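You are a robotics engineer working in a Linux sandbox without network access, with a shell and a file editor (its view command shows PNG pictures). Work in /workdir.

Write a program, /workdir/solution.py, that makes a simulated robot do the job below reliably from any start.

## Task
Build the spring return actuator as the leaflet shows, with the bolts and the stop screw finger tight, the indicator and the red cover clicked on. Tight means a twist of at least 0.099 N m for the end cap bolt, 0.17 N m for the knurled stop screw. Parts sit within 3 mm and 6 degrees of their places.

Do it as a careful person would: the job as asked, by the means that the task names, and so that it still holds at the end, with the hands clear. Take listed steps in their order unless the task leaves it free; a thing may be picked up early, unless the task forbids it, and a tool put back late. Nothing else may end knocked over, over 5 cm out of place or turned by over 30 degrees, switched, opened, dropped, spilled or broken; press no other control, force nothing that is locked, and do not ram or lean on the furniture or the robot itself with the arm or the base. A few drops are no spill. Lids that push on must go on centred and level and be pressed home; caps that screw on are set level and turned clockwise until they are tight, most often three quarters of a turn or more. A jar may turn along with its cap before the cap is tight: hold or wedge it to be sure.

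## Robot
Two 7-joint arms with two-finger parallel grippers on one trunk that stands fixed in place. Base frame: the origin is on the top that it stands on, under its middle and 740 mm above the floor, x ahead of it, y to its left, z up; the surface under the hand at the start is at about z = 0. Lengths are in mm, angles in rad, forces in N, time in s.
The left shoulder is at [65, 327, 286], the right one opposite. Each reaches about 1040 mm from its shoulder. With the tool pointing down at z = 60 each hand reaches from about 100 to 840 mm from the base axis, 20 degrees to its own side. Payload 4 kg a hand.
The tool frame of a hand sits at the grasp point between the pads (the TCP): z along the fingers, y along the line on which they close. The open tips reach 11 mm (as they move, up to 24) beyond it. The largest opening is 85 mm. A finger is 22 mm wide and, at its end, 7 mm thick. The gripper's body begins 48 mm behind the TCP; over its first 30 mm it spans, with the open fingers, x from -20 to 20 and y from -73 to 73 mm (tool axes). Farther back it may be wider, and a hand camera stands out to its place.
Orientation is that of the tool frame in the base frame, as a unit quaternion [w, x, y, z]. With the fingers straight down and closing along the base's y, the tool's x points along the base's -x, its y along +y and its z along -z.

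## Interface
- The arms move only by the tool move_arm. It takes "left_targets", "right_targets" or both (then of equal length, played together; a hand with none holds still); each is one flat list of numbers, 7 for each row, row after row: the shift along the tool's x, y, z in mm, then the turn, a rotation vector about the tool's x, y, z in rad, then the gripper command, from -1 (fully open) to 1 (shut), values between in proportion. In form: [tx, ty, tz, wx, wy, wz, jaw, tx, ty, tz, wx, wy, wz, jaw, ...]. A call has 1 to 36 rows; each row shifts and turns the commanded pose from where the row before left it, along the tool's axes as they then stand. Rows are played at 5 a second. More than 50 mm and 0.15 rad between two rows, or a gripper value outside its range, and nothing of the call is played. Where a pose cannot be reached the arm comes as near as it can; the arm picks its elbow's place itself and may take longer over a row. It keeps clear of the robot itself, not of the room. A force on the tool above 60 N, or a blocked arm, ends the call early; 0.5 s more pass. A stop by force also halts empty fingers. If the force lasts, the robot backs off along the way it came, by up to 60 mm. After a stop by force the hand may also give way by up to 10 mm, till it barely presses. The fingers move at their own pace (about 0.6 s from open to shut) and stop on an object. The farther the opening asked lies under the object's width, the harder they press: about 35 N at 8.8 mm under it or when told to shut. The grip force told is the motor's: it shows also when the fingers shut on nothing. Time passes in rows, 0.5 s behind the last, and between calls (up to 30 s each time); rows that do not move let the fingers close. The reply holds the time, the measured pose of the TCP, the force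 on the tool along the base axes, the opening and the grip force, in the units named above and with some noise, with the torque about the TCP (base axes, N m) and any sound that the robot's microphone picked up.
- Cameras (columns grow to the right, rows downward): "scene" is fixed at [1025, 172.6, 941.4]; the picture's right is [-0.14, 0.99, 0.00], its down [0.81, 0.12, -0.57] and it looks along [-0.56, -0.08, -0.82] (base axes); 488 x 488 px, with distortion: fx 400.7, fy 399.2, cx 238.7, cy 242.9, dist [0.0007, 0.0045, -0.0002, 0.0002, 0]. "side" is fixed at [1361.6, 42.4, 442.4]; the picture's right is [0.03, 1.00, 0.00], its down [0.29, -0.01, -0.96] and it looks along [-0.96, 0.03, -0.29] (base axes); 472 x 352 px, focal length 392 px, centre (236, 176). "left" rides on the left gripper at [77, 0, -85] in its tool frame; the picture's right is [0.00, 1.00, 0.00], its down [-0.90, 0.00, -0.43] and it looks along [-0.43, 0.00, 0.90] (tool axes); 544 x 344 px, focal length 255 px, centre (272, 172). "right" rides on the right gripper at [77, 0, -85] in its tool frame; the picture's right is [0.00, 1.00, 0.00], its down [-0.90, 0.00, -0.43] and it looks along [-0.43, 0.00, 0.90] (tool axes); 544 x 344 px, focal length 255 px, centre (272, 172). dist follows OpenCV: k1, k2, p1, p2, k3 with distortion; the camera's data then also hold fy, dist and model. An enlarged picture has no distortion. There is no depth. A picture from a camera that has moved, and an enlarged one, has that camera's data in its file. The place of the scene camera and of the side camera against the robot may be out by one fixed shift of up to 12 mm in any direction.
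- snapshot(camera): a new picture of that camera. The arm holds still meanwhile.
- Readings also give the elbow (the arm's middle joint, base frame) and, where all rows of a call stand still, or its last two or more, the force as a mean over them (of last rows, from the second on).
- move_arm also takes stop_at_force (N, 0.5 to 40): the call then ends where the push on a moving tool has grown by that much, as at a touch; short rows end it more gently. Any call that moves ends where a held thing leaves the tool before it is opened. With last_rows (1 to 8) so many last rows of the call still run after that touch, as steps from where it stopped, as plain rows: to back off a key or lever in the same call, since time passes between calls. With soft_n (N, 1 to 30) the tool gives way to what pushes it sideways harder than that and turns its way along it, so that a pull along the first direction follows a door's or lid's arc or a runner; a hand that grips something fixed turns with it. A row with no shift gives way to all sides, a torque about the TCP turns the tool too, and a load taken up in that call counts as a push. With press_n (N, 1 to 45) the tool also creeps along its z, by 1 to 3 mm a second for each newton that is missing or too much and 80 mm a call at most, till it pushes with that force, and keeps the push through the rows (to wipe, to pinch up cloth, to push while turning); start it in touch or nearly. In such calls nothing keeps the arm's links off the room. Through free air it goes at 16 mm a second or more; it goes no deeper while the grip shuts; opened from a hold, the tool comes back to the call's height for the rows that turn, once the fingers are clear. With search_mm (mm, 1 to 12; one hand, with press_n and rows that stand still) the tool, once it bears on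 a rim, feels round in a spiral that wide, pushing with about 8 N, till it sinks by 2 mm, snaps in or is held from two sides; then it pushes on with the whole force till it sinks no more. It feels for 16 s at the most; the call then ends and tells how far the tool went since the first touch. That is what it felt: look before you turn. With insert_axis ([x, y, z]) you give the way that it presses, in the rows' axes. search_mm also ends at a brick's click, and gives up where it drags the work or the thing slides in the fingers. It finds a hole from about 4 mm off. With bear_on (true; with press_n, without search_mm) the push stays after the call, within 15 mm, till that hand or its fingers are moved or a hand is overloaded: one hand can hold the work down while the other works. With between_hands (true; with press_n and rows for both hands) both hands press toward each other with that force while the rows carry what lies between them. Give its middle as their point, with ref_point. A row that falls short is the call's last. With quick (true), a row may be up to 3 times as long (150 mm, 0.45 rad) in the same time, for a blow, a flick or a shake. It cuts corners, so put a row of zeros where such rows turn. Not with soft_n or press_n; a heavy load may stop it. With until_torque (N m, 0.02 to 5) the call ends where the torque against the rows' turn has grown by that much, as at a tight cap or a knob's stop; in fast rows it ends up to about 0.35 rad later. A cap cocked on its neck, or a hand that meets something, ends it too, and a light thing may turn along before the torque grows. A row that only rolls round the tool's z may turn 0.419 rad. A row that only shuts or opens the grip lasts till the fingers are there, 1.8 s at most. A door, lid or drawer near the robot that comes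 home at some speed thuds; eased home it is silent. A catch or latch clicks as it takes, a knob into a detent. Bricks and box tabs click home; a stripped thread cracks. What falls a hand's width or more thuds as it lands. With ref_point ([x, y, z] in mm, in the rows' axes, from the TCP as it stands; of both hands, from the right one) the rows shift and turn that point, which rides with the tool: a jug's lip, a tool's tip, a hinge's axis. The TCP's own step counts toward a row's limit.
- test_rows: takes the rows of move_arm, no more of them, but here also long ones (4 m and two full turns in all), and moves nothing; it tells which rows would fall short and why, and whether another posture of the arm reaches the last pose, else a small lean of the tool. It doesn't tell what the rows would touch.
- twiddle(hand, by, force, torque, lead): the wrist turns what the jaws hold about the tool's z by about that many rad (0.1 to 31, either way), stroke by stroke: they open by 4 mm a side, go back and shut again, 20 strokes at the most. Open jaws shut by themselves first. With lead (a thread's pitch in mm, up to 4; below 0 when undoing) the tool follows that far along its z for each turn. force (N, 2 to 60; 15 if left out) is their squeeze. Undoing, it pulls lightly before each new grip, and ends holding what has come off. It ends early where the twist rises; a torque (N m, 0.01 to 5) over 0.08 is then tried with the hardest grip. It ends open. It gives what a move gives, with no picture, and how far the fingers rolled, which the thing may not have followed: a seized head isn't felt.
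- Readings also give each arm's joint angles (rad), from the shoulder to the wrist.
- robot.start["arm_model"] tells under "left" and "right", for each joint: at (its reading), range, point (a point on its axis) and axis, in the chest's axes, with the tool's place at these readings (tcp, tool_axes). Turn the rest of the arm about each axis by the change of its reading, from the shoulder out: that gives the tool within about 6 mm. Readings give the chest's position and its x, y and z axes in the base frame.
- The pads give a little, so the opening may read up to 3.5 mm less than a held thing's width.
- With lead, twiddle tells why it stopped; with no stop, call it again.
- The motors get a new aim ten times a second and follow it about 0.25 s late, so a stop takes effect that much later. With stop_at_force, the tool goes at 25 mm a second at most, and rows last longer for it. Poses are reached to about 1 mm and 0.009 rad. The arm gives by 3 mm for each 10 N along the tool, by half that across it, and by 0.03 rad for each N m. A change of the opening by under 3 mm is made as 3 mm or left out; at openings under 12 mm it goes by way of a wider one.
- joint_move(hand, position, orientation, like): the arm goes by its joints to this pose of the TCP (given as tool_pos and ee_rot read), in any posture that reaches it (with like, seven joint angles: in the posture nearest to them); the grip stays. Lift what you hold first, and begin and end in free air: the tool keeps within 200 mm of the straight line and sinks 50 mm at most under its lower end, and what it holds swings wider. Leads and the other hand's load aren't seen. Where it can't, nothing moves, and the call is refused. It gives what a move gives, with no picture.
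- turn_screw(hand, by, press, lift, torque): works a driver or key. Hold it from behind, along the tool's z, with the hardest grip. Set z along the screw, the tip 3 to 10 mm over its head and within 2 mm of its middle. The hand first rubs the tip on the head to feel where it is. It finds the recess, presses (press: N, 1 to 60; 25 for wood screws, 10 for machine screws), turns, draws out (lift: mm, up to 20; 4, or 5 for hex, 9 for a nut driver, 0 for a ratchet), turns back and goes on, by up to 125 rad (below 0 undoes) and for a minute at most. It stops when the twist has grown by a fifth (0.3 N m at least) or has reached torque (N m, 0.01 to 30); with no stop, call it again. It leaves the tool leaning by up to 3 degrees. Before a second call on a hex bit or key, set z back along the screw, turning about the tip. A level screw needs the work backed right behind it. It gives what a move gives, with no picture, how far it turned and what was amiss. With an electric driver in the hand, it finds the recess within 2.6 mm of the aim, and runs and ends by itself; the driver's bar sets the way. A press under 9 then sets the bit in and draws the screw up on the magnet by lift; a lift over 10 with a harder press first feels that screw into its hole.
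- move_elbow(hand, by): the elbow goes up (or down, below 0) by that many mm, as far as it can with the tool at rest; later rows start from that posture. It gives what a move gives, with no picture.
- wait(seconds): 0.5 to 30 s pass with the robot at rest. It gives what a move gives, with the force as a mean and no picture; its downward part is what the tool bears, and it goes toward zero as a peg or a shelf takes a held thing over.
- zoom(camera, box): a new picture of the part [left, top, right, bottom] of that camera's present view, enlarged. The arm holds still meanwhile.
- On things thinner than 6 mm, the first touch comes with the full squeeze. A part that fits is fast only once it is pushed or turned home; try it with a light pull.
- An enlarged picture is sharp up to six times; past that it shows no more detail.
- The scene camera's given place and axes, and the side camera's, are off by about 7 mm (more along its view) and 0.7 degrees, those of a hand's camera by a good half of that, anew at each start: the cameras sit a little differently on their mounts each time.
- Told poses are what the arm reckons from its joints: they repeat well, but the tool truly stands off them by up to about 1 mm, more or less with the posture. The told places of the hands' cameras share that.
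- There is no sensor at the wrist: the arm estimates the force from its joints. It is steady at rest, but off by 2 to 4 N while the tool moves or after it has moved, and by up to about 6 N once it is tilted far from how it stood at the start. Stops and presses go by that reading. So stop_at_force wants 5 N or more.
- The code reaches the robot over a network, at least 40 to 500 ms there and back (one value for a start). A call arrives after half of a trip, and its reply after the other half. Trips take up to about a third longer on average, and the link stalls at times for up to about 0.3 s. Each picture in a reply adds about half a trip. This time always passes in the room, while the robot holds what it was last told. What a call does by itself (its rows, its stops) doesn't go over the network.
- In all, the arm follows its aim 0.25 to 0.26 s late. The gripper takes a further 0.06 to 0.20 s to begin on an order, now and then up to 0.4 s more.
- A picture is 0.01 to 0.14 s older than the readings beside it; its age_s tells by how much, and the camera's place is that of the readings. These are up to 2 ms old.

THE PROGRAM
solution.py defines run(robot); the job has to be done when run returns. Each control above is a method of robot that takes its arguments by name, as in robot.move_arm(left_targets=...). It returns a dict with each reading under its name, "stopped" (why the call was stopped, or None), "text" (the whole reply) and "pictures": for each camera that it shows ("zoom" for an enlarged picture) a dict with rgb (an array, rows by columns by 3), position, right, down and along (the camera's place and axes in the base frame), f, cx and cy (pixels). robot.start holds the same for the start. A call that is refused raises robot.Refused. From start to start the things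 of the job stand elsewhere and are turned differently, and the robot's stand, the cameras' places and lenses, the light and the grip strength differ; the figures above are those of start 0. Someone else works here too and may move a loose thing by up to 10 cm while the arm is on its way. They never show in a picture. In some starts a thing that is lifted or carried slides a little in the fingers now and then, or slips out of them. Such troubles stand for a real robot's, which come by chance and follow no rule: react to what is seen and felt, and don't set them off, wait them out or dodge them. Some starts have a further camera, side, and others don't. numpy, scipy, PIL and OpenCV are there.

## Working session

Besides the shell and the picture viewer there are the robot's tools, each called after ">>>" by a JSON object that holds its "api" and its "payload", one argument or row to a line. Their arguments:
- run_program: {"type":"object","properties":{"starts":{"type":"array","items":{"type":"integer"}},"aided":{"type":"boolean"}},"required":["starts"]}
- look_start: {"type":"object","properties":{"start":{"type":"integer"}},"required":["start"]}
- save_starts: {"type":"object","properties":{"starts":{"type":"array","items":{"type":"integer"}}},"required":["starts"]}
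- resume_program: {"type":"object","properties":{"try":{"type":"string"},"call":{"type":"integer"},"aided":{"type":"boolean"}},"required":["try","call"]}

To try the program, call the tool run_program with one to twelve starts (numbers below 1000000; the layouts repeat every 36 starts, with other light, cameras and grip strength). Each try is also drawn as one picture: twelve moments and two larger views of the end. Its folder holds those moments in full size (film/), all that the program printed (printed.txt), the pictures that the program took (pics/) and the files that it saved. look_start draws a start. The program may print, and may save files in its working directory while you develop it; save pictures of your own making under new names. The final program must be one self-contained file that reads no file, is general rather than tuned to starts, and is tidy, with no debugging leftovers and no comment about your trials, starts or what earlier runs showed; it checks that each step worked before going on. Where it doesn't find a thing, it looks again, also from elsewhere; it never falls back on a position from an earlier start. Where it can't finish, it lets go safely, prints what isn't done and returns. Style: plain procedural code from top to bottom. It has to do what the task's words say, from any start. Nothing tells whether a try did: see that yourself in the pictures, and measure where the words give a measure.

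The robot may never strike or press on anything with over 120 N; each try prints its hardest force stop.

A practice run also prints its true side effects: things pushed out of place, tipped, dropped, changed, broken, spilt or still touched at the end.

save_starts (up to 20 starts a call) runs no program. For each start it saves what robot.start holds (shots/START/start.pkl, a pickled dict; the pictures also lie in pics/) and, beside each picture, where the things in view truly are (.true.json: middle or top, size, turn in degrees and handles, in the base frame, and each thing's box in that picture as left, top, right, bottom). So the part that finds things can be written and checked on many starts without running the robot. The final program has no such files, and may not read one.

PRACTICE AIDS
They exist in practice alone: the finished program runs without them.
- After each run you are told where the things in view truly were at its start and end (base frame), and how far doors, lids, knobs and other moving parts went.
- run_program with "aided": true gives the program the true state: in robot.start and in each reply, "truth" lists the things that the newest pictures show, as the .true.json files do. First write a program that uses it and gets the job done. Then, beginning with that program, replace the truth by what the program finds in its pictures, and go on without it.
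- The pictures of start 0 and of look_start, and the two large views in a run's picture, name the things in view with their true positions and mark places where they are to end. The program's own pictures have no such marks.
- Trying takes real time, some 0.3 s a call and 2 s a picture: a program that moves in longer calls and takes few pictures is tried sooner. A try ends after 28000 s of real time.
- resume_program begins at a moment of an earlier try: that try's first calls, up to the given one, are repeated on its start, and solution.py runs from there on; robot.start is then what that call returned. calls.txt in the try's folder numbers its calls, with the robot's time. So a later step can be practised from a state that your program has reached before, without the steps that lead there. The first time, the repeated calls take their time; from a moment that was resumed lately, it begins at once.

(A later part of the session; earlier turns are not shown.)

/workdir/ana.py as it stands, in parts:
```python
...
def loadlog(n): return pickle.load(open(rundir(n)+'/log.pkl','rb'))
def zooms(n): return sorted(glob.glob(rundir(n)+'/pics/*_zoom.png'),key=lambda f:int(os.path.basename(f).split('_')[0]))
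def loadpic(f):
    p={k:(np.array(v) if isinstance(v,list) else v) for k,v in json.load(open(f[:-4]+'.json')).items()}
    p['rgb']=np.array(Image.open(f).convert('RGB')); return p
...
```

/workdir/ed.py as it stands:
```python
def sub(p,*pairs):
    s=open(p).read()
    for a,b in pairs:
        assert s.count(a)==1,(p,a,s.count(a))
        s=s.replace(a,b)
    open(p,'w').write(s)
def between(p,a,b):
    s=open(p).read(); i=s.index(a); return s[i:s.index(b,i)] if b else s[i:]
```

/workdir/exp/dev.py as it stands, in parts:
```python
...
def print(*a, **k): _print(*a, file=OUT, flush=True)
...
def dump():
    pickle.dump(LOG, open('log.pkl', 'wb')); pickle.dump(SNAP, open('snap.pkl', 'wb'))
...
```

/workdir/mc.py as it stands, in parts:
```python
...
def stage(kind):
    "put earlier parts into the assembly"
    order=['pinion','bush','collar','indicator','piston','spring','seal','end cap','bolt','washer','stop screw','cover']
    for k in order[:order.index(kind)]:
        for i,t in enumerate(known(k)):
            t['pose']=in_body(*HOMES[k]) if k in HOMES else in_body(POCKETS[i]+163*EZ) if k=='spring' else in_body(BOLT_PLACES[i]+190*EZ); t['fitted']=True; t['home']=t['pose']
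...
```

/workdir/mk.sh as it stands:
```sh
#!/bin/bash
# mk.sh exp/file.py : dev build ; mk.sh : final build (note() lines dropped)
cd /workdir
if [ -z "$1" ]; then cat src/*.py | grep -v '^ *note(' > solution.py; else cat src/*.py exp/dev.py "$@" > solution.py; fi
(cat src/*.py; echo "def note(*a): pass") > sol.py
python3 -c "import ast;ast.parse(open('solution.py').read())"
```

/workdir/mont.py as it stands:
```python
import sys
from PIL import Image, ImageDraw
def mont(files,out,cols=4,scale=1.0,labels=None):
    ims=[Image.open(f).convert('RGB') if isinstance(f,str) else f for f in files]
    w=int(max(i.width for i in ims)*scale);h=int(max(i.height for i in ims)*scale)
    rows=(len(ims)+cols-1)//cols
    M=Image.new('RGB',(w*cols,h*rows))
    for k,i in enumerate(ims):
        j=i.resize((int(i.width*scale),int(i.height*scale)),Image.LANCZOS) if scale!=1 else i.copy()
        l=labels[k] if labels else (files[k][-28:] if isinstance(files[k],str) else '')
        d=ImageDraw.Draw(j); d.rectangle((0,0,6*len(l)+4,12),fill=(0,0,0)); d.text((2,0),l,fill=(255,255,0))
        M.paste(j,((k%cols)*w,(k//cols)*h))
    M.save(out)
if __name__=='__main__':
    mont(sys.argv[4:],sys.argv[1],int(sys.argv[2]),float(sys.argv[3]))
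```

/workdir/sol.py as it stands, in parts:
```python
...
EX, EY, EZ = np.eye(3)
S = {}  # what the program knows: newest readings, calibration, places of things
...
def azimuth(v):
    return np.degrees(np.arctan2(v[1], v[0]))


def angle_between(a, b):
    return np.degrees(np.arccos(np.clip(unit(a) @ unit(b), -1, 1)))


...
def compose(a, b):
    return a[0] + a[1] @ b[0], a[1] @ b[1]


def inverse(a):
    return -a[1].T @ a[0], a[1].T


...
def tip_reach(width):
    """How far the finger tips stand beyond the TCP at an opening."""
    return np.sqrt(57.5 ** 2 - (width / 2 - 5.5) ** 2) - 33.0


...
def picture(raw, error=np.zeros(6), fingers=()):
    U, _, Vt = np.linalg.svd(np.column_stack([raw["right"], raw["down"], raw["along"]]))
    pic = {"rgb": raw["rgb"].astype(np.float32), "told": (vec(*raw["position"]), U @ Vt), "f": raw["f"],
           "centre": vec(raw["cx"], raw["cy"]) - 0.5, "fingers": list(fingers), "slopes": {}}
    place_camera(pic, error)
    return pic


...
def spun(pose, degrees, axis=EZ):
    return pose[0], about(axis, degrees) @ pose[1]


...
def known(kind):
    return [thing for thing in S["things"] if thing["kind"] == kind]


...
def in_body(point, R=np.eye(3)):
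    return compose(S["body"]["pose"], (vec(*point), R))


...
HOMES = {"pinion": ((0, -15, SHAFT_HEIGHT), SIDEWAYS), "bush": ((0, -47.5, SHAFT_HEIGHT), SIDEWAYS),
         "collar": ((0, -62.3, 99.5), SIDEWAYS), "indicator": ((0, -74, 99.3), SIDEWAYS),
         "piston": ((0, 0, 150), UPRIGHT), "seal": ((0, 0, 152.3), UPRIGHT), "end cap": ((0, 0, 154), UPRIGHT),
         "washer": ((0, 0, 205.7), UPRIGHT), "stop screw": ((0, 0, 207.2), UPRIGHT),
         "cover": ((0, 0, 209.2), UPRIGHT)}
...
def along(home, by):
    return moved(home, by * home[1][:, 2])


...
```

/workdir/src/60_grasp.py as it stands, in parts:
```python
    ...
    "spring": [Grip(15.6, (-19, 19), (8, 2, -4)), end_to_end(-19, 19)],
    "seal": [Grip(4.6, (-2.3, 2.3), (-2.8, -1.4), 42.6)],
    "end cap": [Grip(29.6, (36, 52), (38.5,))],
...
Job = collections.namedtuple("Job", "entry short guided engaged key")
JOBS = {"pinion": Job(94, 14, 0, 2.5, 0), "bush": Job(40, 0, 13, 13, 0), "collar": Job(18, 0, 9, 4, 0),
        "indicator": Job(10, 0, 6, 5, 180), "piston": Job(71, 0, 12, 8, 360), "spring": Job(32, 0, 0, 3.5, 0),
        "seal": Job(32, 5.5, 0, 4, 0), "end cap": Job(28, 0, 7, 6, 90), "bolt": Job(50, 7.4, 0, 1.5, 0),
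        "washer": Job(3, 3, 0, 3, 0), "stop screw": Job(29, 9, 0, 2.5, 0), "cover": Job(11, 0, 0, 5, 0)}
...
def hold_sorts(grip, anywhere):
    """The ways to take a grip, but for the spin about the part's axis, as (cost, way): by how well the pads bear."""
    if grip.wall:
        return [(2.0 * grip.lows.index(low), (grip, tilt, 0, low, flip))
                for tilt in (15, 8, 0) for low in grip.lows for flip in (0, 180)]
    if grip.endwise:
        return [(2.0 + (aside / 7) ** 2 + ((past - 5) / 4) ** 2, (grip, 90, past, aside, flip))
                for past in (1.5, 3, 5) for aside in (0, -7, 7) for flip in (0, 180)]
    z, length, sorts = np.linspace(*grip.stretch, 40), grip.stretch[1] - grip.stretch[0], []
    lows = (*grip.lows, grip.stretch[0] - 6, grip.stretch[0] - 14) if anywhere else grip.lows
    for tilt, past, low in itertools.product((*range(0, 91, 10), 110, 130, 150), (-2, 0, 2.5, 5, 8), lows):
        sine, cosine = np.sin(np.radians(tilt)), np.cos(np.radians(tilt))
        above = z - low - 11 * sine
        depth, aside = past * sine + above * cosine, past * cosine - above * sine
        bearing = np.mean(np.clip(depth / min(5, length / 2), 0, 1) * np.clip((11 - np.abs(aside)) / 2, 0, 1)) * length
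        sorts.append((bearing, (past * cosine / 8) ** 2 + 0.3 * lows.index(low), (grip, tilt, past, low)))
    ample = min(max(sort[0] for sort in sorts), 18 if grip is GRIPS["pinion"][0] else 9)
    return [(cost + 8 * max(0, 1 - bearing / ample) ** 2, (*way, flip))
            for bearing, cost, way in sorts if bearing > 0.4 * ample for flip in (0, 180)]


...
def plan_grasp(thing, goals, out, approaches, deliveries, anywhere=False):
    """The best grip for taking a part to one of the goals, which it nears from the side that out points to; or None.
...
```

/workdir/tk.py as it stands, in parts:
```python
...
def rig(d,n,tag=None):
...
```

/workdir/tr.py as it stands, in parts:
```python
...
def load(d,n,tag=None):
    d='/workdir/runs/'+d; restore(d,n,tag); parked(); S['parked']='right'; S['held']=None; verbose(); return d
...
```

View /workdir/runs/028_start37/film.png

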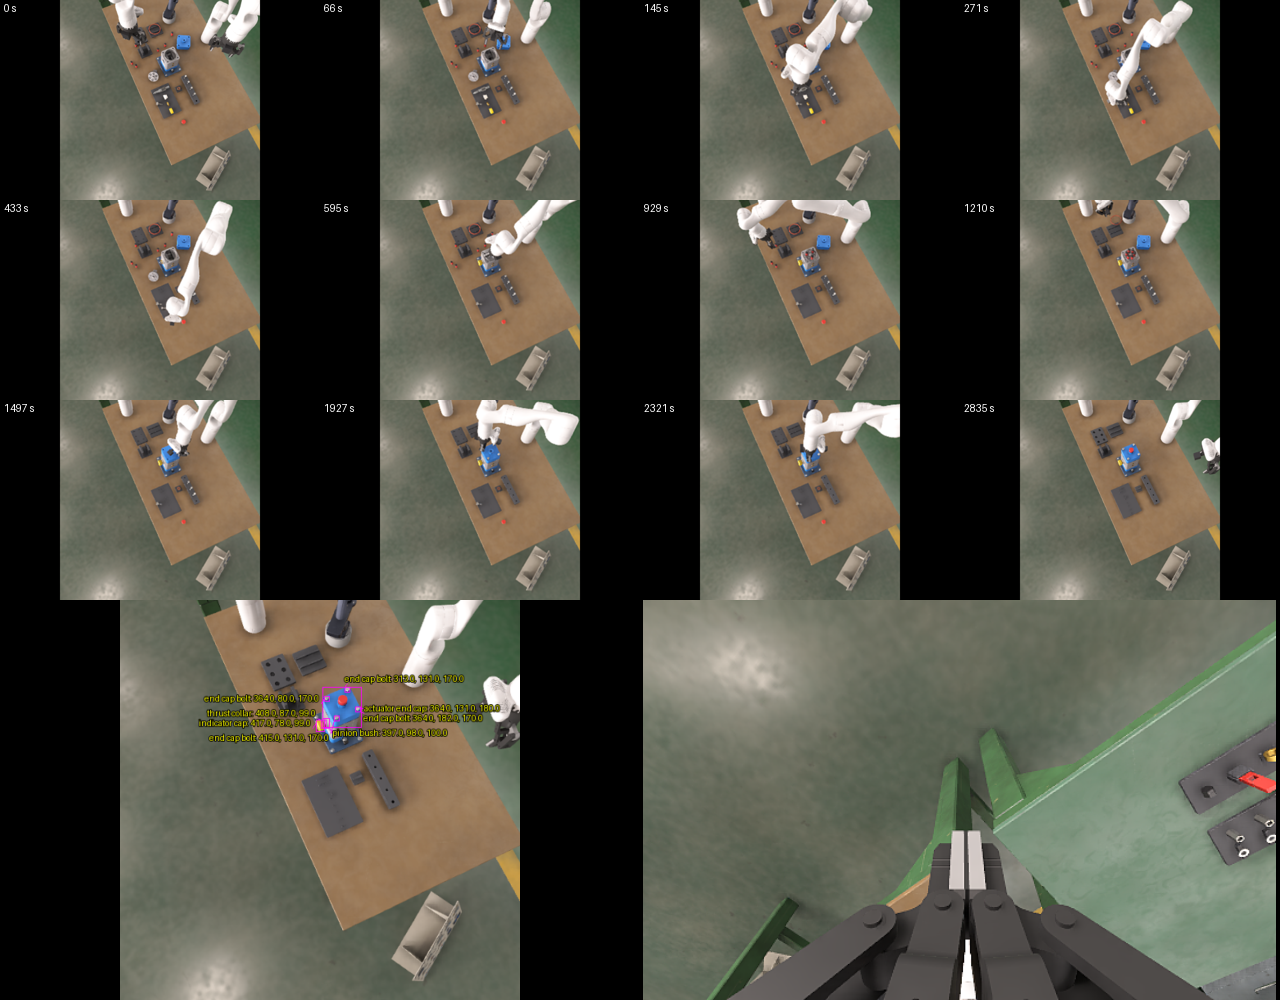

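```bash
cd /workdir; cat mz.py; python3 - <<'EOF'
from ana import *
from PIL import Image, ImageDraw
ims=[]
for s in (20,21,22,23,25,26,37,66,68):
    Z=zooms(f'/workdir/runs/028_start{s}')
    im=Image.open(Z[-1] if Z[-1].endswith('png') else Z[-1]+'.png').convert('RGB'); ImageDraw.Draw(im).text((3,3),str(s),fill='yellow'); ims.append(im.resize((408,258)))
W=Image.new('RGB',(408*3,258*3))
for k,im in enumerate(ims): W.paste(im,(408*(k%3),258*(k//3)))
W.save('v/b.png')
EOF
ls runs/028_start37/pics | wc -l; ls runs/028_start37/pics | head -8; cat runs/028_start37/printed.txt | head
```

```text
"mz.py cols scale RUN:START:a-b[/step] (picture numbers, for runs without log)"
from ana import *
import sys
from PIL import ImageDraw
cols,sc=int(sys.argv[1]),float(sys.argv[2]); ims=[]
for a in sys.argv[3:]:
    r,s,cs=a.split(':'); Z=zooms(f'/workdir/runs/{r}_start{s}')
    for c in cs.split(','):
        c,_,st=c.partition('/'); lo,_,hi=c.partition('-')
        for n in range(int(lo),min(int(hi or lo)+1,len(Z)),int(st or 1)):
            im=Image.open(Z[n]).convert('RGB').resize((int(544*sc),int(344*sc))); ImageDraw.Draw(im).text((3,3),f'{s}:{n}',fill=(255,255,0)); ims.append(im)
w,h=ims[0].size; W=Image.new('RGB',(w*cols,h*-(-len(ims)//cols)))
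for k,im in enumerate(ims): W.paste(im,(w*(k%cols),h*(k//cols)))
W.save(fresh())
660
000_left.json
000_left.png
000_right.json
000_right.png
000_scene.json
000_scene.png
000_side.json
000_side.png
Trying again: a move was cut short (stopped (left hand): the held thing left the tool; the commanded pose is now the measured one).
Trying again: the fingers did not close on the seal.
Trying again: a move was cut short (stopped in row 3 (left hand): the held thing left the tool; the commanded pose is now the measured one).
The actuator is built.
```

View /workdir/v/b.png

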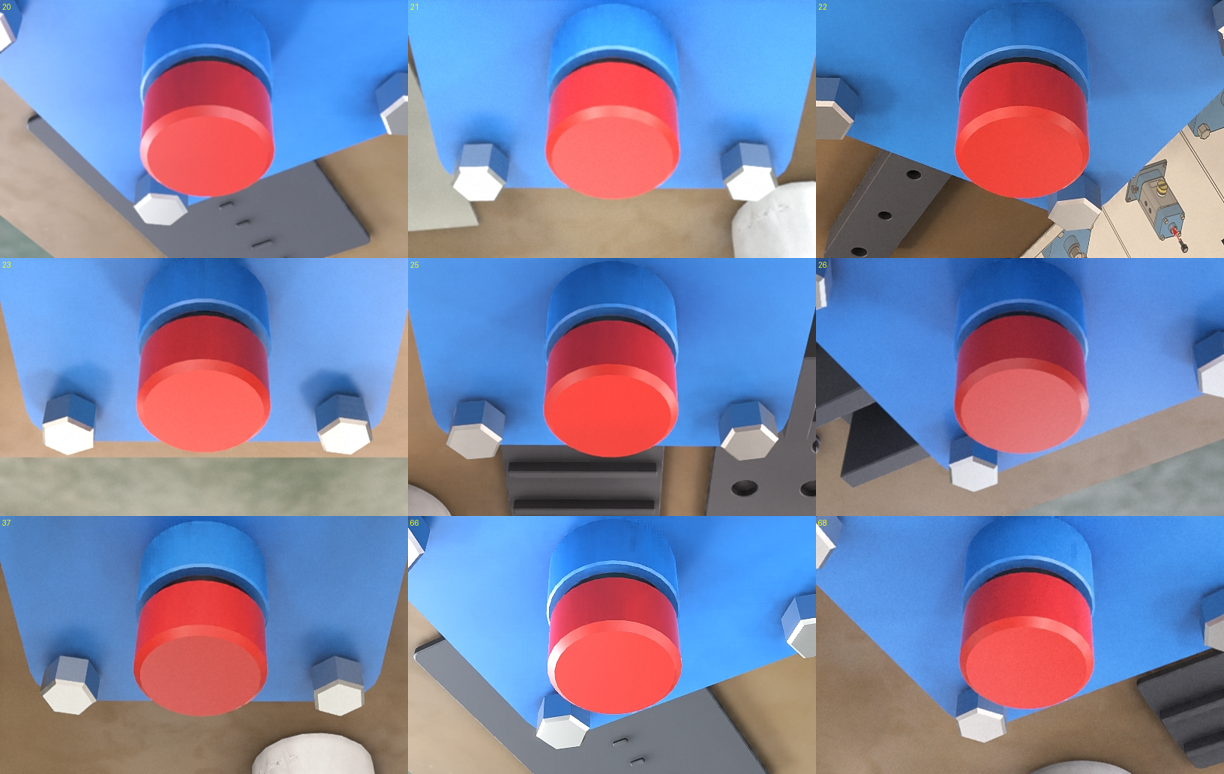

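```bash
cd /workdir; python3 - <<'EOF'
rows=[l.split() for l in open('runs/028_start37/calls.txt')]
z=-1; out=[]
for r in rows:
    if r[3]=='zoom': z+=1
    out.append((int(r[0]),float(r[1]),r[3],z))
import pickle; pickle.dump(out,open('/tmp/c37.pkl','wb'))
print([ (n,t,z) for n,t,k,z in out if k=='zoom'][::12])
EOF
python3 mz.py 10 0.33 028:37:28-227/2
```

```text
[(4, 20.8, 0), (18, 32.7, 12), (36, 73.2, 24), (53, 131.7, 36), (68, 181.6, 48), (115, 266.4, 60), (174, 379.5, 72), (222, 467.4, 84), (280, 575.9, 96), (339, 693.4, 108), (369, 745.7, 120), (387, 794.8, 132), (430, 894.5, 144), (478, 984.8, 156), (518, 1069.7, 168), (559, 1145.7, 180), (573, 1170.5, 192), (601, 1229.9, 204), (621, 1265.6, 216), (667, 1355.8, 228), (696, 1403.6, 240), (742, 1484.2, 252), (787, 1560.7, 264), (825, 1628.4, 276), (880, 2051.3, 288), (929, 2462.2, 300), (975, 2554.1, 312), (1030, 2826.0, 324)]
```

View /workdir/v/a.png

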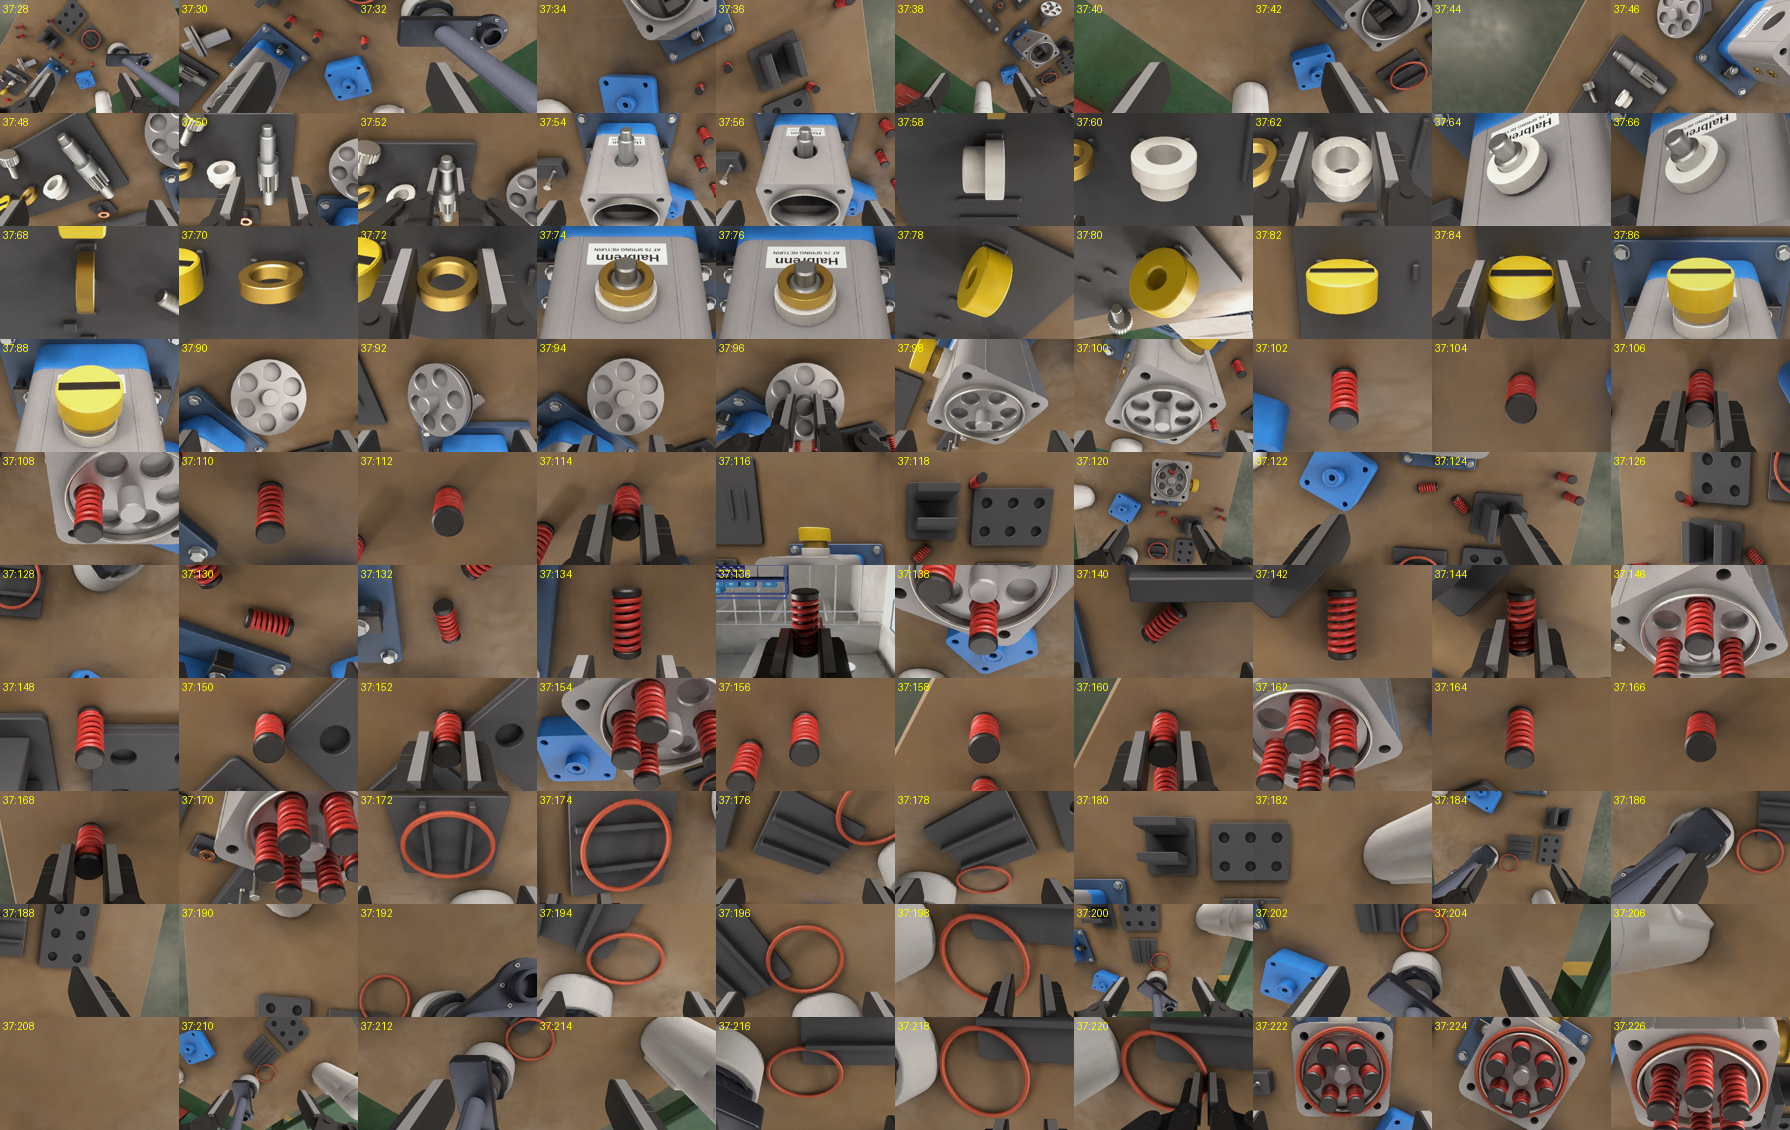

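```bash
cd /workdir; python3 - <<'EOF'
import pickle
out=pickle.load(open('/tmp/c37.pkl','rb'))
seg=[];prev=0
for n,t,k,z in out:
    if k=='zoom':
        if len(seg)>=7: print(f'before z{z} (call {n}):',' '.join(seg))
        seg=[]
    else: seg.append(f"{k[0]}{t-prev:.1f}")
    prev=t
EOF
grep -h -i "force" runs/02[4-7]_start*/notes.txt | grep '!!' | cut -c1-200 | head -20
```

```text
before z54 (call 90): m1.4 m5.2 m1.8 m1.7 m1.3 j1.6 m2.1
before z56 (call 105): m2.3 m1.1 j3.0 m1.1 m3.3 m1.2 m1.1 m1.4 m1.9 j1.9 m1.1 m1.7
before z64 (call 136): m1.3 m3.7 m1.5 m1.3 m1.0 m1.5 m1.3 m1.6 m1.3 j2.0 m1.7
before z66 (call 158): j6.6 m1.9 j3.4 j3.3 m2.2 m2.9 m1.5 m1.5 m1.5 m1.5 m1.3 m1.0 m3.3 m1.2 m1.3 m2.5 j3.3 j3.2 j4.4
before z74 (call 186): m1.4 m2.5 m2.2 m1.8 m1.5 j2.7 m1.4
before z76 (call 199): m2.1 j3.1 m1.0 m2.8 m1.3 m1.1 m1.5 m1.8 j2.1 m1.7
before z86 (call 238): m1.3 m2.1 m1.2 m1.6 m1.8 m1.8 m1.4 j1.5 m1.0 m1.6
before z88 (call 260): j5.4 m1.7 j3.4 j3.1 m2.3 m2.7 m1.5 m1.5 m1.5 m1.4 m1.3 m1.1 m3.2 m1.7 m2.6 j3.0 j3.3 j5.3
before z98 (call 298): m1.3 m5.0 m1.5 m1.3 m1.2 m1.3 m1.5 m1.7 m1.9 j4.4 m1.3 m1.7
before z100 (call 310): m4.3 j2.4 m2.6 m1.5 m1.3 m1.9 m1.7 j2.4 m1.7
before z137 (call 409): m1.3 m3.4 m1.3 m1.6 m1.3 j3.3 m1.2 m1.7
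before z146 (call 445): m1.5 m3.1 m1.7 m1.6 m1.6 j2.8 m1.2 m1.7
before z154 (call 474): m1.3 m3.1 m1.7 m1.7 j2.4 m1.1 m1.7
before z162 (call 503): m1.3 m3.1 m1.7 m1.8 j2.5 m1.1 m1.6
before z170 (call 531): m1.3 m3.1 m2.2 m1.7 j2.4 m1.0 m1.7
before z176 (call 552): m2.3 m1.4 m1.5 m2.2 m1.4 j4.2 m1.7
before z222 (call 646): m1.3 m2.7 m1.2 m1.7 j2.4 m1.0 m1.7
before z224 (call 659): m1.7 j5.5 m1.1 m2.8 m1.5 m1.4 m1.5 m2.3 m1.6 j1.8
before z246 (call 726): m3.1 j3.6 m2.7 m1.4 m1.5 m1.1 m2.1 m1.8 j2.8 m1.6
before z254 (call 755): m1.3 m3.7 m1.9 m1.7 j2.6 m1.0 m1.7
before z270 (call 810): m1.4 m4.0 m1.8 m1.6 j2.6 m1.1 m1.7
before z282 (call 855): m2.4 m1.4 m1.4 t62.6 t59.7 t49.7 m1.7 j3.6 m1.3 m1.7
before z286 (call 874): m2.3 m1.5 m1.4 t63.4 t69.8 t36.5 m1.5 j3.8 m1.1 m1.6
before z290 (call 893): m2.3 m1.6 m1.3 t64.5 t70.2 t36.8 m1.7 j3.8 m1.1 m1.7
before z294 (call 913): m2.5 m1.4 m1.5 t64.3 t70.4 t35.9 m1.5 j2.8 m1.1 m1.7
before z310 (call 970): m1.3 m2.8 m1.8 m1.7 m2.1 j2.7 m1.5 m1.4
before z314 (call 987): m2.3 m1.4 m1.5 t62.7 t59.9 t50.0 m1.5 j3.6 m1.5
before z322 (call 1016): m1.3 m2.0 m11.3 m1.8 m1.7 j2.3 m1.5
before z324 (call 1030): m2.6 j2.7 m3.0 m1.5 m1.4 m1.5 m1.1 m2.5 m1.6 j2.9 m1.6
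   !! [740] move_arm [] stopped in row 1 (left hand): the force on the tool passed its limit at 60 N (the readings are from after the stop); the commanded pose is now the measured one
```

```bash
cd /workdir; grep -l "passed its limit" runs/02[4-7]_start*/notes.txt; f=$(grep -l "passed its limit" runs/02[4-7]_start*/notes.txt | head -1); grep -B6 -A6 "passed its limit" $f | cut -c1-170; python3 - <<'EOF'
import pickle
out=pickle.load(open('/tmp/c37.pkl','rb'))
prev=0;s=''
for n,t,k,z in out:
    if 536<=n<=662 : s+=f"{n}{k[0]}{z if k=='zoom' else ''}:{t-prev:.1f} "
    prev=t
print(s)
EOF
python3 mz.py 4 0.8 028:37:174-178 028:37:195-199 028:37:219-220
```

```text
runs/025_start43/notes.txt
[715 t=1290] bias seal [-0.13  0.46 -1.56] [ 0.81  0.22 -0.  ] 5.90
[731 t=1315] inspected seal B[-149.81   10.41    1.67] T0.0 z@36 x@-60.5 0.96 0.88
[731 t=1315] grasp seal None
[731 t=1315] set up seal (0, 0, -1.4, 0, 225, 4.6) B[  -3.11 -126.04    2.3 ] T0.0 z@0 x@29.3 5.25
[736 t=1329] hover seal [-0.08  0.12  0.  ] 0.94 0.96
[738 t=1331] hover seal [0.05 0.07 0.  ] 0.97 0.96
   !! [740] move_arm [] stopped in row 1 (left hand): the force on the tool passed its limit at 60 N (the readings are from after the stop); the commanded pose is now the
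Trying again: the fingers did not close on the seal.
[750 t=1348] inspected seal B[-148.99   10.26    1.67] T0.0 z@33 x@-45.7 0.93 0.91
[750 t=1348] grasp seal None
[750 t=1348] set up seal (0, 0, -1.4, 180, 120, 4.6) B[  -3.11 -126.04    2.3 ] T0.0 z@0 x@-15.7 5.27
[754 t=1361] hover seal [-0.11  0.21  0.  ] 0.94 0.93
[756 t=1363] hover seal [-0.15 -0.06  0.  ] 0.98 0.93
536z172:0.4 537j:2.7 538z173:0.4 539m:3.6 540j:4.4 541m:1.1 542z174:0.4 543m:1.7 544z175:0.3 545m:2.3 546m:1.4 547m:1.5 548m:2.2 549m:1.4 550j:4.2 551m:1.7 552z176:0.4 553j:2.7 554z177:0.3 555j:2.9 556z178:0.4 557j:8.1 558z179:0.4 559z180:0.5 560z181:0.6 561z182:0.5 562z183:0.6 563j:6.1 564z184:0.4 565z185:0.5 566z186:0.6 567z187:0.5 568z188:0.5 569j:12.5 570z189:0.4 571z190:0.5 572z191:0.6 573z192:0.5 574z193:0.6 575j:11.8 576z194:0.3 577j:3.4 578m:1.9 579z195:0.3 580m:1.7 581j:4.1 582z196:0.4 583m:7.4 584m:1.4 585j:5.9 586z197:0.4 587m:1.7 588z198:0.5 589m:2.3 590m:1.5 591z199:0.4 592m:1.7 593m:1.4 594m:1.2 595j:4.9 596m:1.6 597z200:0.4 598z201:0.6 599z202:0.5 600z203:0.6 601z204:0.5 602m:2.5 603j:4.1 604m:2.2 605z205:0.4 606z206:0.5 607z207:0.6 608z208:0.5 609z209:0.5 610m:2.1 611j:5.6 612z210:0.4 613z211:0.5 614z212:0.6 615z213:0.5 616z214:0.5 617j:8.9 618z215:0.4 619j:3.3 620m:1.2 621z216:0.4 622m:1.9 623j:4.0 624z217:0.3 625m:6.9 626m:1.1 627j:5.8 628z218:0.4 629m:1.9 630z219:0.3 631m:2.3 632m:1.5 633z220:0.3 634m:1.7 635m:1.7 636j:8.6 637m:1.2 638z221:0.4 639m:1.3 640m:2.7 641m:1.2 642m:1.7 643j:2.4 644m:1.0 645m:1.7 646z222:0.4 647j:3.8 648z223:0.4 649m:1.7 650j:5.5 651m:1.1 652m:2.8 653m:1.5 654m:1.4 655m:1.5 656m:2.3 657m:1.6 658j:1.8 659z224:0.4 660j:2.8 661z225:0.4 662j:2.2 
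```

View /workdir/v/a.png

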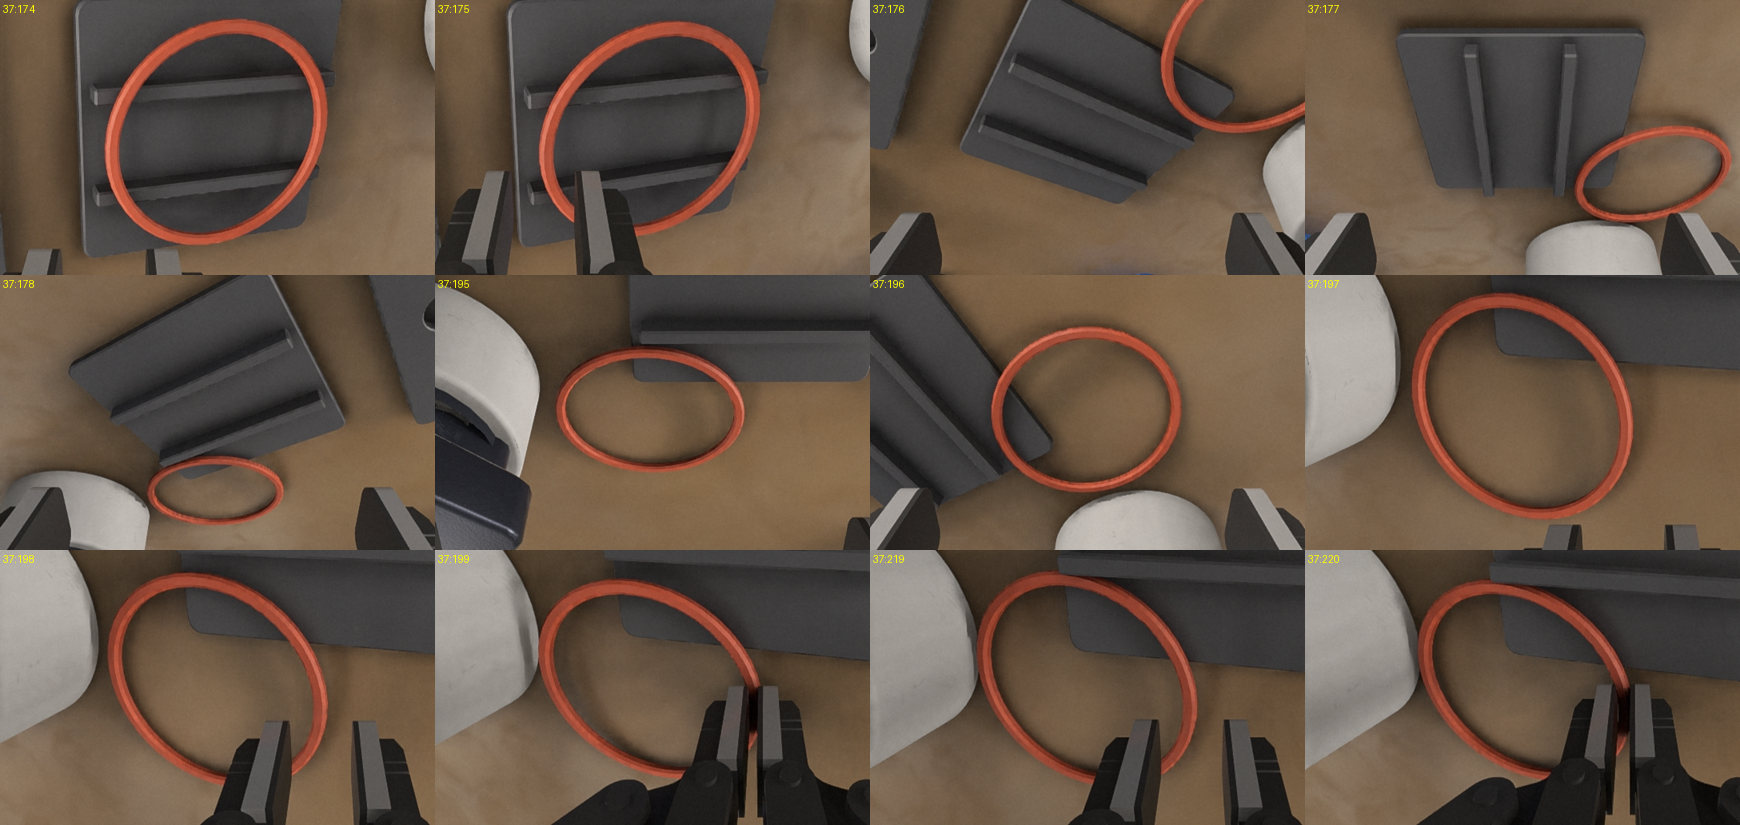

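```bash
cd /workdir; python3 lg.py 025 43 737 743 | cut -c1-220; grep -h "bias seal\|grasp seal" runs/02[47]_start*/notes.txt | cut -c1-120 | head -50; python3 - <<'EOF'
from ana import *
for e in loadlog('/workdir/runs/025_start43')[738:741]: print(e['n'],e['text'][:700].replace('\n',' | '))
EOF
```

```text
737 1331 move [-119.6, -19.1, 49.0] L0 w 19.2 F [0, 2, 1] 
739 1334 move [-119.0, -19.4, 25.1] L0 w 19.2 F [0, 2, 1] st10 
740 1335 move [-120.6, -20.4, 28.1] L0 w 0.0 F [1, 1, 0] the force on the tool passed its limit a
741 1336 move [-120.5, -20.5, 28.3] L0 w 18.9 F [1, 1, 0] 
742 1338 move [-119.9, -19.8, 59.1] L0 w 18.9 F [1, 2, 0] 
743 1340 move [-120.0, -19.8, 118.5] L0 w 18.9 F [1, 1, 0] 
[449 t=842] grasp seal ((15, 0, -2.8, 0, 180, 4.6), np.float64(4.7), 18.6)
[457 t=858] bias seal [-0.13 -0.06  0.21] [-0.    0.97  0.26] 5.20
[468 t=798] grasp seal ((15, 0, -2.8, 0, 180, 4.6), np.float64(4.2), 18.6)
[477 t=810] bias seal [-0.02 -0.57  2.11] [ 0.   -0.24 -0.06] 5.10
[448 t=690] grasp seal ((15, 0, -2.8, 0, 180, 4.6), np.float64(3.9), 18.6)
[456 t=704] bias seal [-0.13  0.04 -0.14] [-0.    0.91  0.25] 5.10
[498 t=801] grasp seal ((15, 0, -2.8, 0, 180, 4.6), np.float64(4.3), 18.6)
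[506 t=816] bias seal [ 0.13 -0.19  0.72] [0.   0.14 0.04] 5.00
[454 t=749] grasp seal ((15, 0, -2.8, 0, 180, 4.6), np.float64(4.7), 18.6)
[462 t=764] bias seal [ 0.41  0.05 -0.18] [ 0.   -0.82 -0.22] 5.20
[447 t=779] grasp seal ((15, 0, -2.8, 0, 180, 4.6), np.float64(4.4), 18.6)
[455 t=795] bias seal [-0.14 -0.14  0.54] [-0.    1.13  0.3 ] 5.20
[484 t=781] grasp seal ((15, 0, -2.8, 0, 180, 4.6), np.float64(5.4), 18.6)
[492 t=797] bias seal [ 0.02 -0.54  2.01] [ 0.   -0.7  -0.19] 5.20
[486 t=805] grasp seal ((15, 0, -2.8, 0, 180, 4.6), np.float64(4.1), 18.6)
[495 t=818] bias seal [-0.11  0.08 -0.31] [0.   1.12 0.3 ] 5.20
[444 t=742] grasp seal ((15, 0, -2.8, 180, 180, 4.6), np.float64(4.3), 18.6)
[453 t=759] bias seal [-0.27 -0.46  1.72] [-0.    0.32  0.09] 5.20
[482 t=950] grasp seal ((15, 0, -2.8, 180, 180, 4.6), np.float64(4.4), 18.6)
[491 t=968] bias seal [ 0.62 -0.35  1.28] [-0.   -0.1  -0.03] 5.10
[447 t=836] grasp seal ((15, 0, -2.8, 0, 180, 4.6), np.float64(4.3), 18.6)
[456 t=851] bias seal [-0.01 -0.55  2.04] [-0.   -0.52 -0.14] 5.20
[449 t=718] grasp seal ((15, 0, -2.8, 0, 180, 4.6), np.float64(4.2), 18.6)
[457 t=732] bias seal [-0.06 -0.26  0.97] [ 0.   -0.44 -0.12] 5.30
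[447 t=891] grasp seal ((15, 0, -2.8, 0, 180, 4.6), np.float64(4.4), 18.6)
[455 t=909] bias seal [-0.17  0.12 -0.44] [ 0.   -0.21 -0.06] 5.70
[448 t=806] grasp seal ((15, 0, -2.8, 180, 180, 4.6), np.float64(4.7), 18.6)
[456 t=821] bias seal [ 0.19 -0.39  1.47] [ 0.   -0.02 -0.01] 5.20
739 clock: 1333.7 | left_tool_pos: [294.0, 33.5, 25.0] | left_ee_rot: [-0.001, 0.707, -0.707, -0.001] | left_ft_force: [-1.5, 2.0, 1.3] | left_moment: [-0.13, -0.22, 0.08] | left_width: 19.2 | left_finger_force: 0.1 | left_joint angles: [0.876, 0.644, -0.033, 2.086, 0.051, 0.414, 0.623] | left_elbow: [226.0, 138.9, 621.9] | right_tool_pos: [110.2, -820.0, 400.0] | right_ee_rot: [0.002, 0.737, -0.676, 0.001] | right_ft_force: [0.4, -0.5, 0.0] | right_moment: [0.17, 0.11, -0.08] | right_width: 0.0 | right_finger_force: 32.1 | right_joint angles: [-1.473, 0.442, -0.005, 0.991, 0.003, 1.705, -0.014] | right_elbow: [72.1, -510.1, 665.8] | left joints allow a turn about the tool's z of: [3.491, -4.887] | chest position: [0.1, -0.0, 285.
740 clock: 1335.2 | left_tool_pos: [293.6, 31.7, 28.0] | left_ee_rot: [-0.001, 0.707, -0.707, -0.001] | left_ft_force: [-0.4, 1.4, 0.5] | left_mean force: [-1.41, 2.44, 2.92] | left_moment: [-0.14, -0.25, 0.03] | left_width: 0.0 | left_finger_force: 32.2 | left_joint angles: [0.88, 0.639, -0.033, 2.08, 0.049, 0.426, 0.62] | left_elbow: [224.2, 141.1, 624.0] | right_tool_pos: [110.2, -820.0, 400.0] | right_ee_rot: [0.002, 0.737, -0.676, 0.001] | right_ft_force: [0.5, -0.5, 0.1] | right_mean force: [0.42, -0.48, 0.09] | right_moment: [0.17, 0.12, -0.09] | right_width: 0.0 | right_finger_force: 32.5 | right_joint angles: [-1.473, 0.442, -0.005, 0.991, 0.003, 1.705, -0.014] | right_elbow: [72.1, -510.1, 665.8] | left joints allow a turn
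741 clock: 1336.5 | left_tool_pos: [293.7, 31.7, 28.2] | left_ee_rot: [-0.001, 0.707, -0.707, -0.001] | left_ft_force: [-0.4, 1.3, 0.5] | left_mean force: [-0.43, 1.28, 0.5] | left_moment: [-0.12, -0.26, 0.04] | left_width: 18.9 | left_finger_force: 0.0 | left_joint angles: [0.88, 0.637, -0.033, 2.08, 0.049, 0.426, 0.62] | left_elbow: [224.2, 141.1, 624.0] | right_tool_pos: [110.2, -820.0, 400.0] | right_ee_rot: [0.002, 0.737, -0.676, 0.001] | right_ft_force: [0.4, -0.5, 0.1] | right_mean force: [0.42, -0.52, 0.06] | right_moment: [0.17, 0.11, -0.09] | right_width: 0.0 | right_finger_force: 32.7 | right_joint angles: [-1.473, 0.442, -0.005, 0.991, 0.003, 1.705, -0.014] | right_elbow: [72.1, -510.1, 665.8] | left joints allow a turn 
```

```bash
cd /workdir; cat > tz5.py <<'EOF'
from tk import *
load('025_start40',60,'surveyed')
import json
for name in ['028_start%d'%s for s in (20,21,22,23,25,26,37,66,68)]+['027_start%d'%s for s in (29,31,33,34,35,60,63)]:
    d='/workdir/runs/'+name; Z=zooms(d); prev=None
    st=picture(loadpic(d+'/pics/000_left.png'))
    for k in range(130,min(len(Z),230)):
        p=picture(loadpic(Z[k])); T=compose(p['told'],inverse(S['view']['mount']))
        if prev is not None and abs(np.linalg.norm(T[0]-prev[0])-55)<2 and abs(angle_between(T[1][:,2],-EZ)-15)<1.5:
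            rgb=p['rgb'].reshape(-1,3).astype(float); o=((rgb[:,0]>1.5*rgb[:,1])&(rgb[:,1]>1.1*rgb[:,2])).mean()
            tip=T[0]+T[1][:,2]*(25+tip_reach(4.6))
            print(name,k,'tip',tip.round(1),'az',round(azimuth(T[1][:,0])),'orange',round(o,3))
        prev=T
EOF
OMP_NUM_THREADS=1 python3 tz5.py
```

```text
028_start20 150 tip [ 172.3 -100.2   14.6] az 45 orange 0.062
028_start21 137 tip [168.3 -25.7  14.1] az -135 orange 0.071
028_start23 133 tip [  97.5 -108.6   14.1] az -45 orange 0.073
028_start26 150 tip [164.7 -26.7  13.1] az -135 orange 0.065
028_start37 175 tip [169.  -96.6  15. ] az -135 orange 0.073
028_start37 197 tip [  90.3 -131.    57.7] az 45 orange 0.084
028_start37 198 tip [  83.9 -119.6    3.7] az 45 orange 0.075
027_start29 136 tip [202.1 -55.7  13.7] az -135 orange 0.072
027_start31 150 tip [166.5 -95.9  13.9] az -135 orange 0.068
027_start33 151 tip [167.1 -96.8  14.1] az 45 orange 0.06
027_start34 131 tip [166.3 -96.8  14.2] az -135 orange 0.071
```

```bash
cd /workdir; cat > /tmp/e1.py <<'EOF'
from ed import *
sub('src/60_grasp.py',('(-2.8, -1.4), 42.6)','(-3.8, -2.8, -1.4), 42.6)'),
('"seal": Job(32, 5.5, 0, 4, 0)','"seal": Job(32, 6.2, 0, 4, 0)'),
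('[(2.0 * grip.lows.index(low), (grip, tilt, 0, low, flip))','[(grip.lows.index(low), (grip, tilt, 0, low, flip))'))
EOF
PYTHONPATH=. python3 /tmp/e1.py; ./mk.sh /dev/null; cat > tz6.py <<'EOF'
from tk import *
for name in ['027_start%d'%s for s in (29,31,32,33,34,35,60,63)]+['024_start%d'%s for s in (8,11,15,16)]+['022_start%d'%s for s in (1,2,4,5,7,9,10,13)]:
    rig(name,80,'surveyed'); stage('seal'); th=known('seal')[0]; th['sunk']=0; home=in_body(*HOMES['seal']); job=JOBS['seal']
    goals=[along(spun(home,sp,EZ),job.short) for sp in range(0,360,15)]
    g=plan_grasp(th,goals,EZ,{},{}); print(name,g and (g['way'],round(g['cost'],1),g['opening']),flush=True)
EOF
OMP_NUM_THREADS=1 python3 tz6.py
```

```text
027_start29 ((15, 0, -3.8, 0, 180, 4.6), np.float64(5.8), 18.6)
027_start31 ((15, 0, -3.8, 0, 180, 4.6), np.float64(4.8), 18.6)
027_start32 ((15, 0, -3.8, 0, 180, 4.6), np.float64(4.9), 18.6)
027_start33 ((15, 0, -3.8, 0, 180, 4.6), np.float64(4.9), 18.6)
027_start34 ((15, 0, -3.8, 0, 180, 4.6), np.float64(4.8), 18.6)
027_start35 ((15, 0, -3.8, 0, 180, 4.6), np.float64(4.8), 18.6)
027_start60 ((15, 0, -3.8, 0, 180, 4.6), np.float64(4.9), 18.6)
027_start63 ((15, 0, -3.8, 0, 180, 4.6), np.float64(4.9), 18.6)
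024_start8 ((15, 0, -3.8, 0, 180, 4.6), np.float64(4.9), 18.6)
024_start11 ((15, 0, -3.8, 0, 180, 4.6), np.float64(4.9), 18.6)
024_start15 ((15, 0, -3.8, 0, 180, 4.6), np.float64(4.8), 18.6)
024_start16 ((15, 0, -3.8, 0, 180, 4.6), np.float64(5.0), 18.6)
022_start1 ((15, 0, -3.8, 0, 180, 4.6), np.float64(4.8), 18.6)
022_start2 ((15, 0, -3.8, 0, 180, 4.6), np.float64(4.7), 18.6)
022_start4 ((15, 0, -3.8, 0, 180, 4.6), np.float64(5.9), 18.6)
022_start5 ((15, 0, -3.8, 0, 180, 4.6), np.float64(6.0), 18.6)
022_start7 ((15, 0, -3.8, 0, 180, 4.6), np.float64(4.8), 18.6)
022_start9 ((15, 0, -3.8, 0, 180, 4.6), np.float64(5.0), 18.6)
022_start10 ((15, 0, -3.8, 0, 180, 4.6), np.float64(4.9), 18.6)
022_start13 ((15, 0, -3.8, 0, 180, 4.6), np.float64(4.8), 18.6)
```

```bash
cd /workdir; ./mk.sh; awk 'length>120' solution.py | wc -l; diff keep_final_B.py solution.py; cp solution.py keep_final_C.py; rm -rf bak/src_C; cp -r src bak/src_C
```

```text
0
1515c1515
<     "seal": [Grip(4.6, (-2.3, 2.3), (-2.8, -1.4), 42.6)],
---
>     "seal": [Grip(4.6, (-2.3, 2.3), (-3.8, -2.8, -1.4), 42.6)],
1528c1528
<         "seal": Job(32, 5.5, 0, 4, 0), "end cap": Job(28, 0, 7, 6, 90), "bolt": Job(50, 7.4, 0, 1.5, 0),
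---
>         "seal": Job(32, 6.2, 0, 4, 0), "end cap": Job(28, 0, 7, 6, 90), "bolt": Job(50, 7.4, 0, 1.5, 0),
1554c1554
<         return [(2.0 * grip.lows.index(low), (grip, tilt, 0, low, flip))
---
>         return [(grip.lows.index(low), (grip, tilt, 0, low, flip))
```

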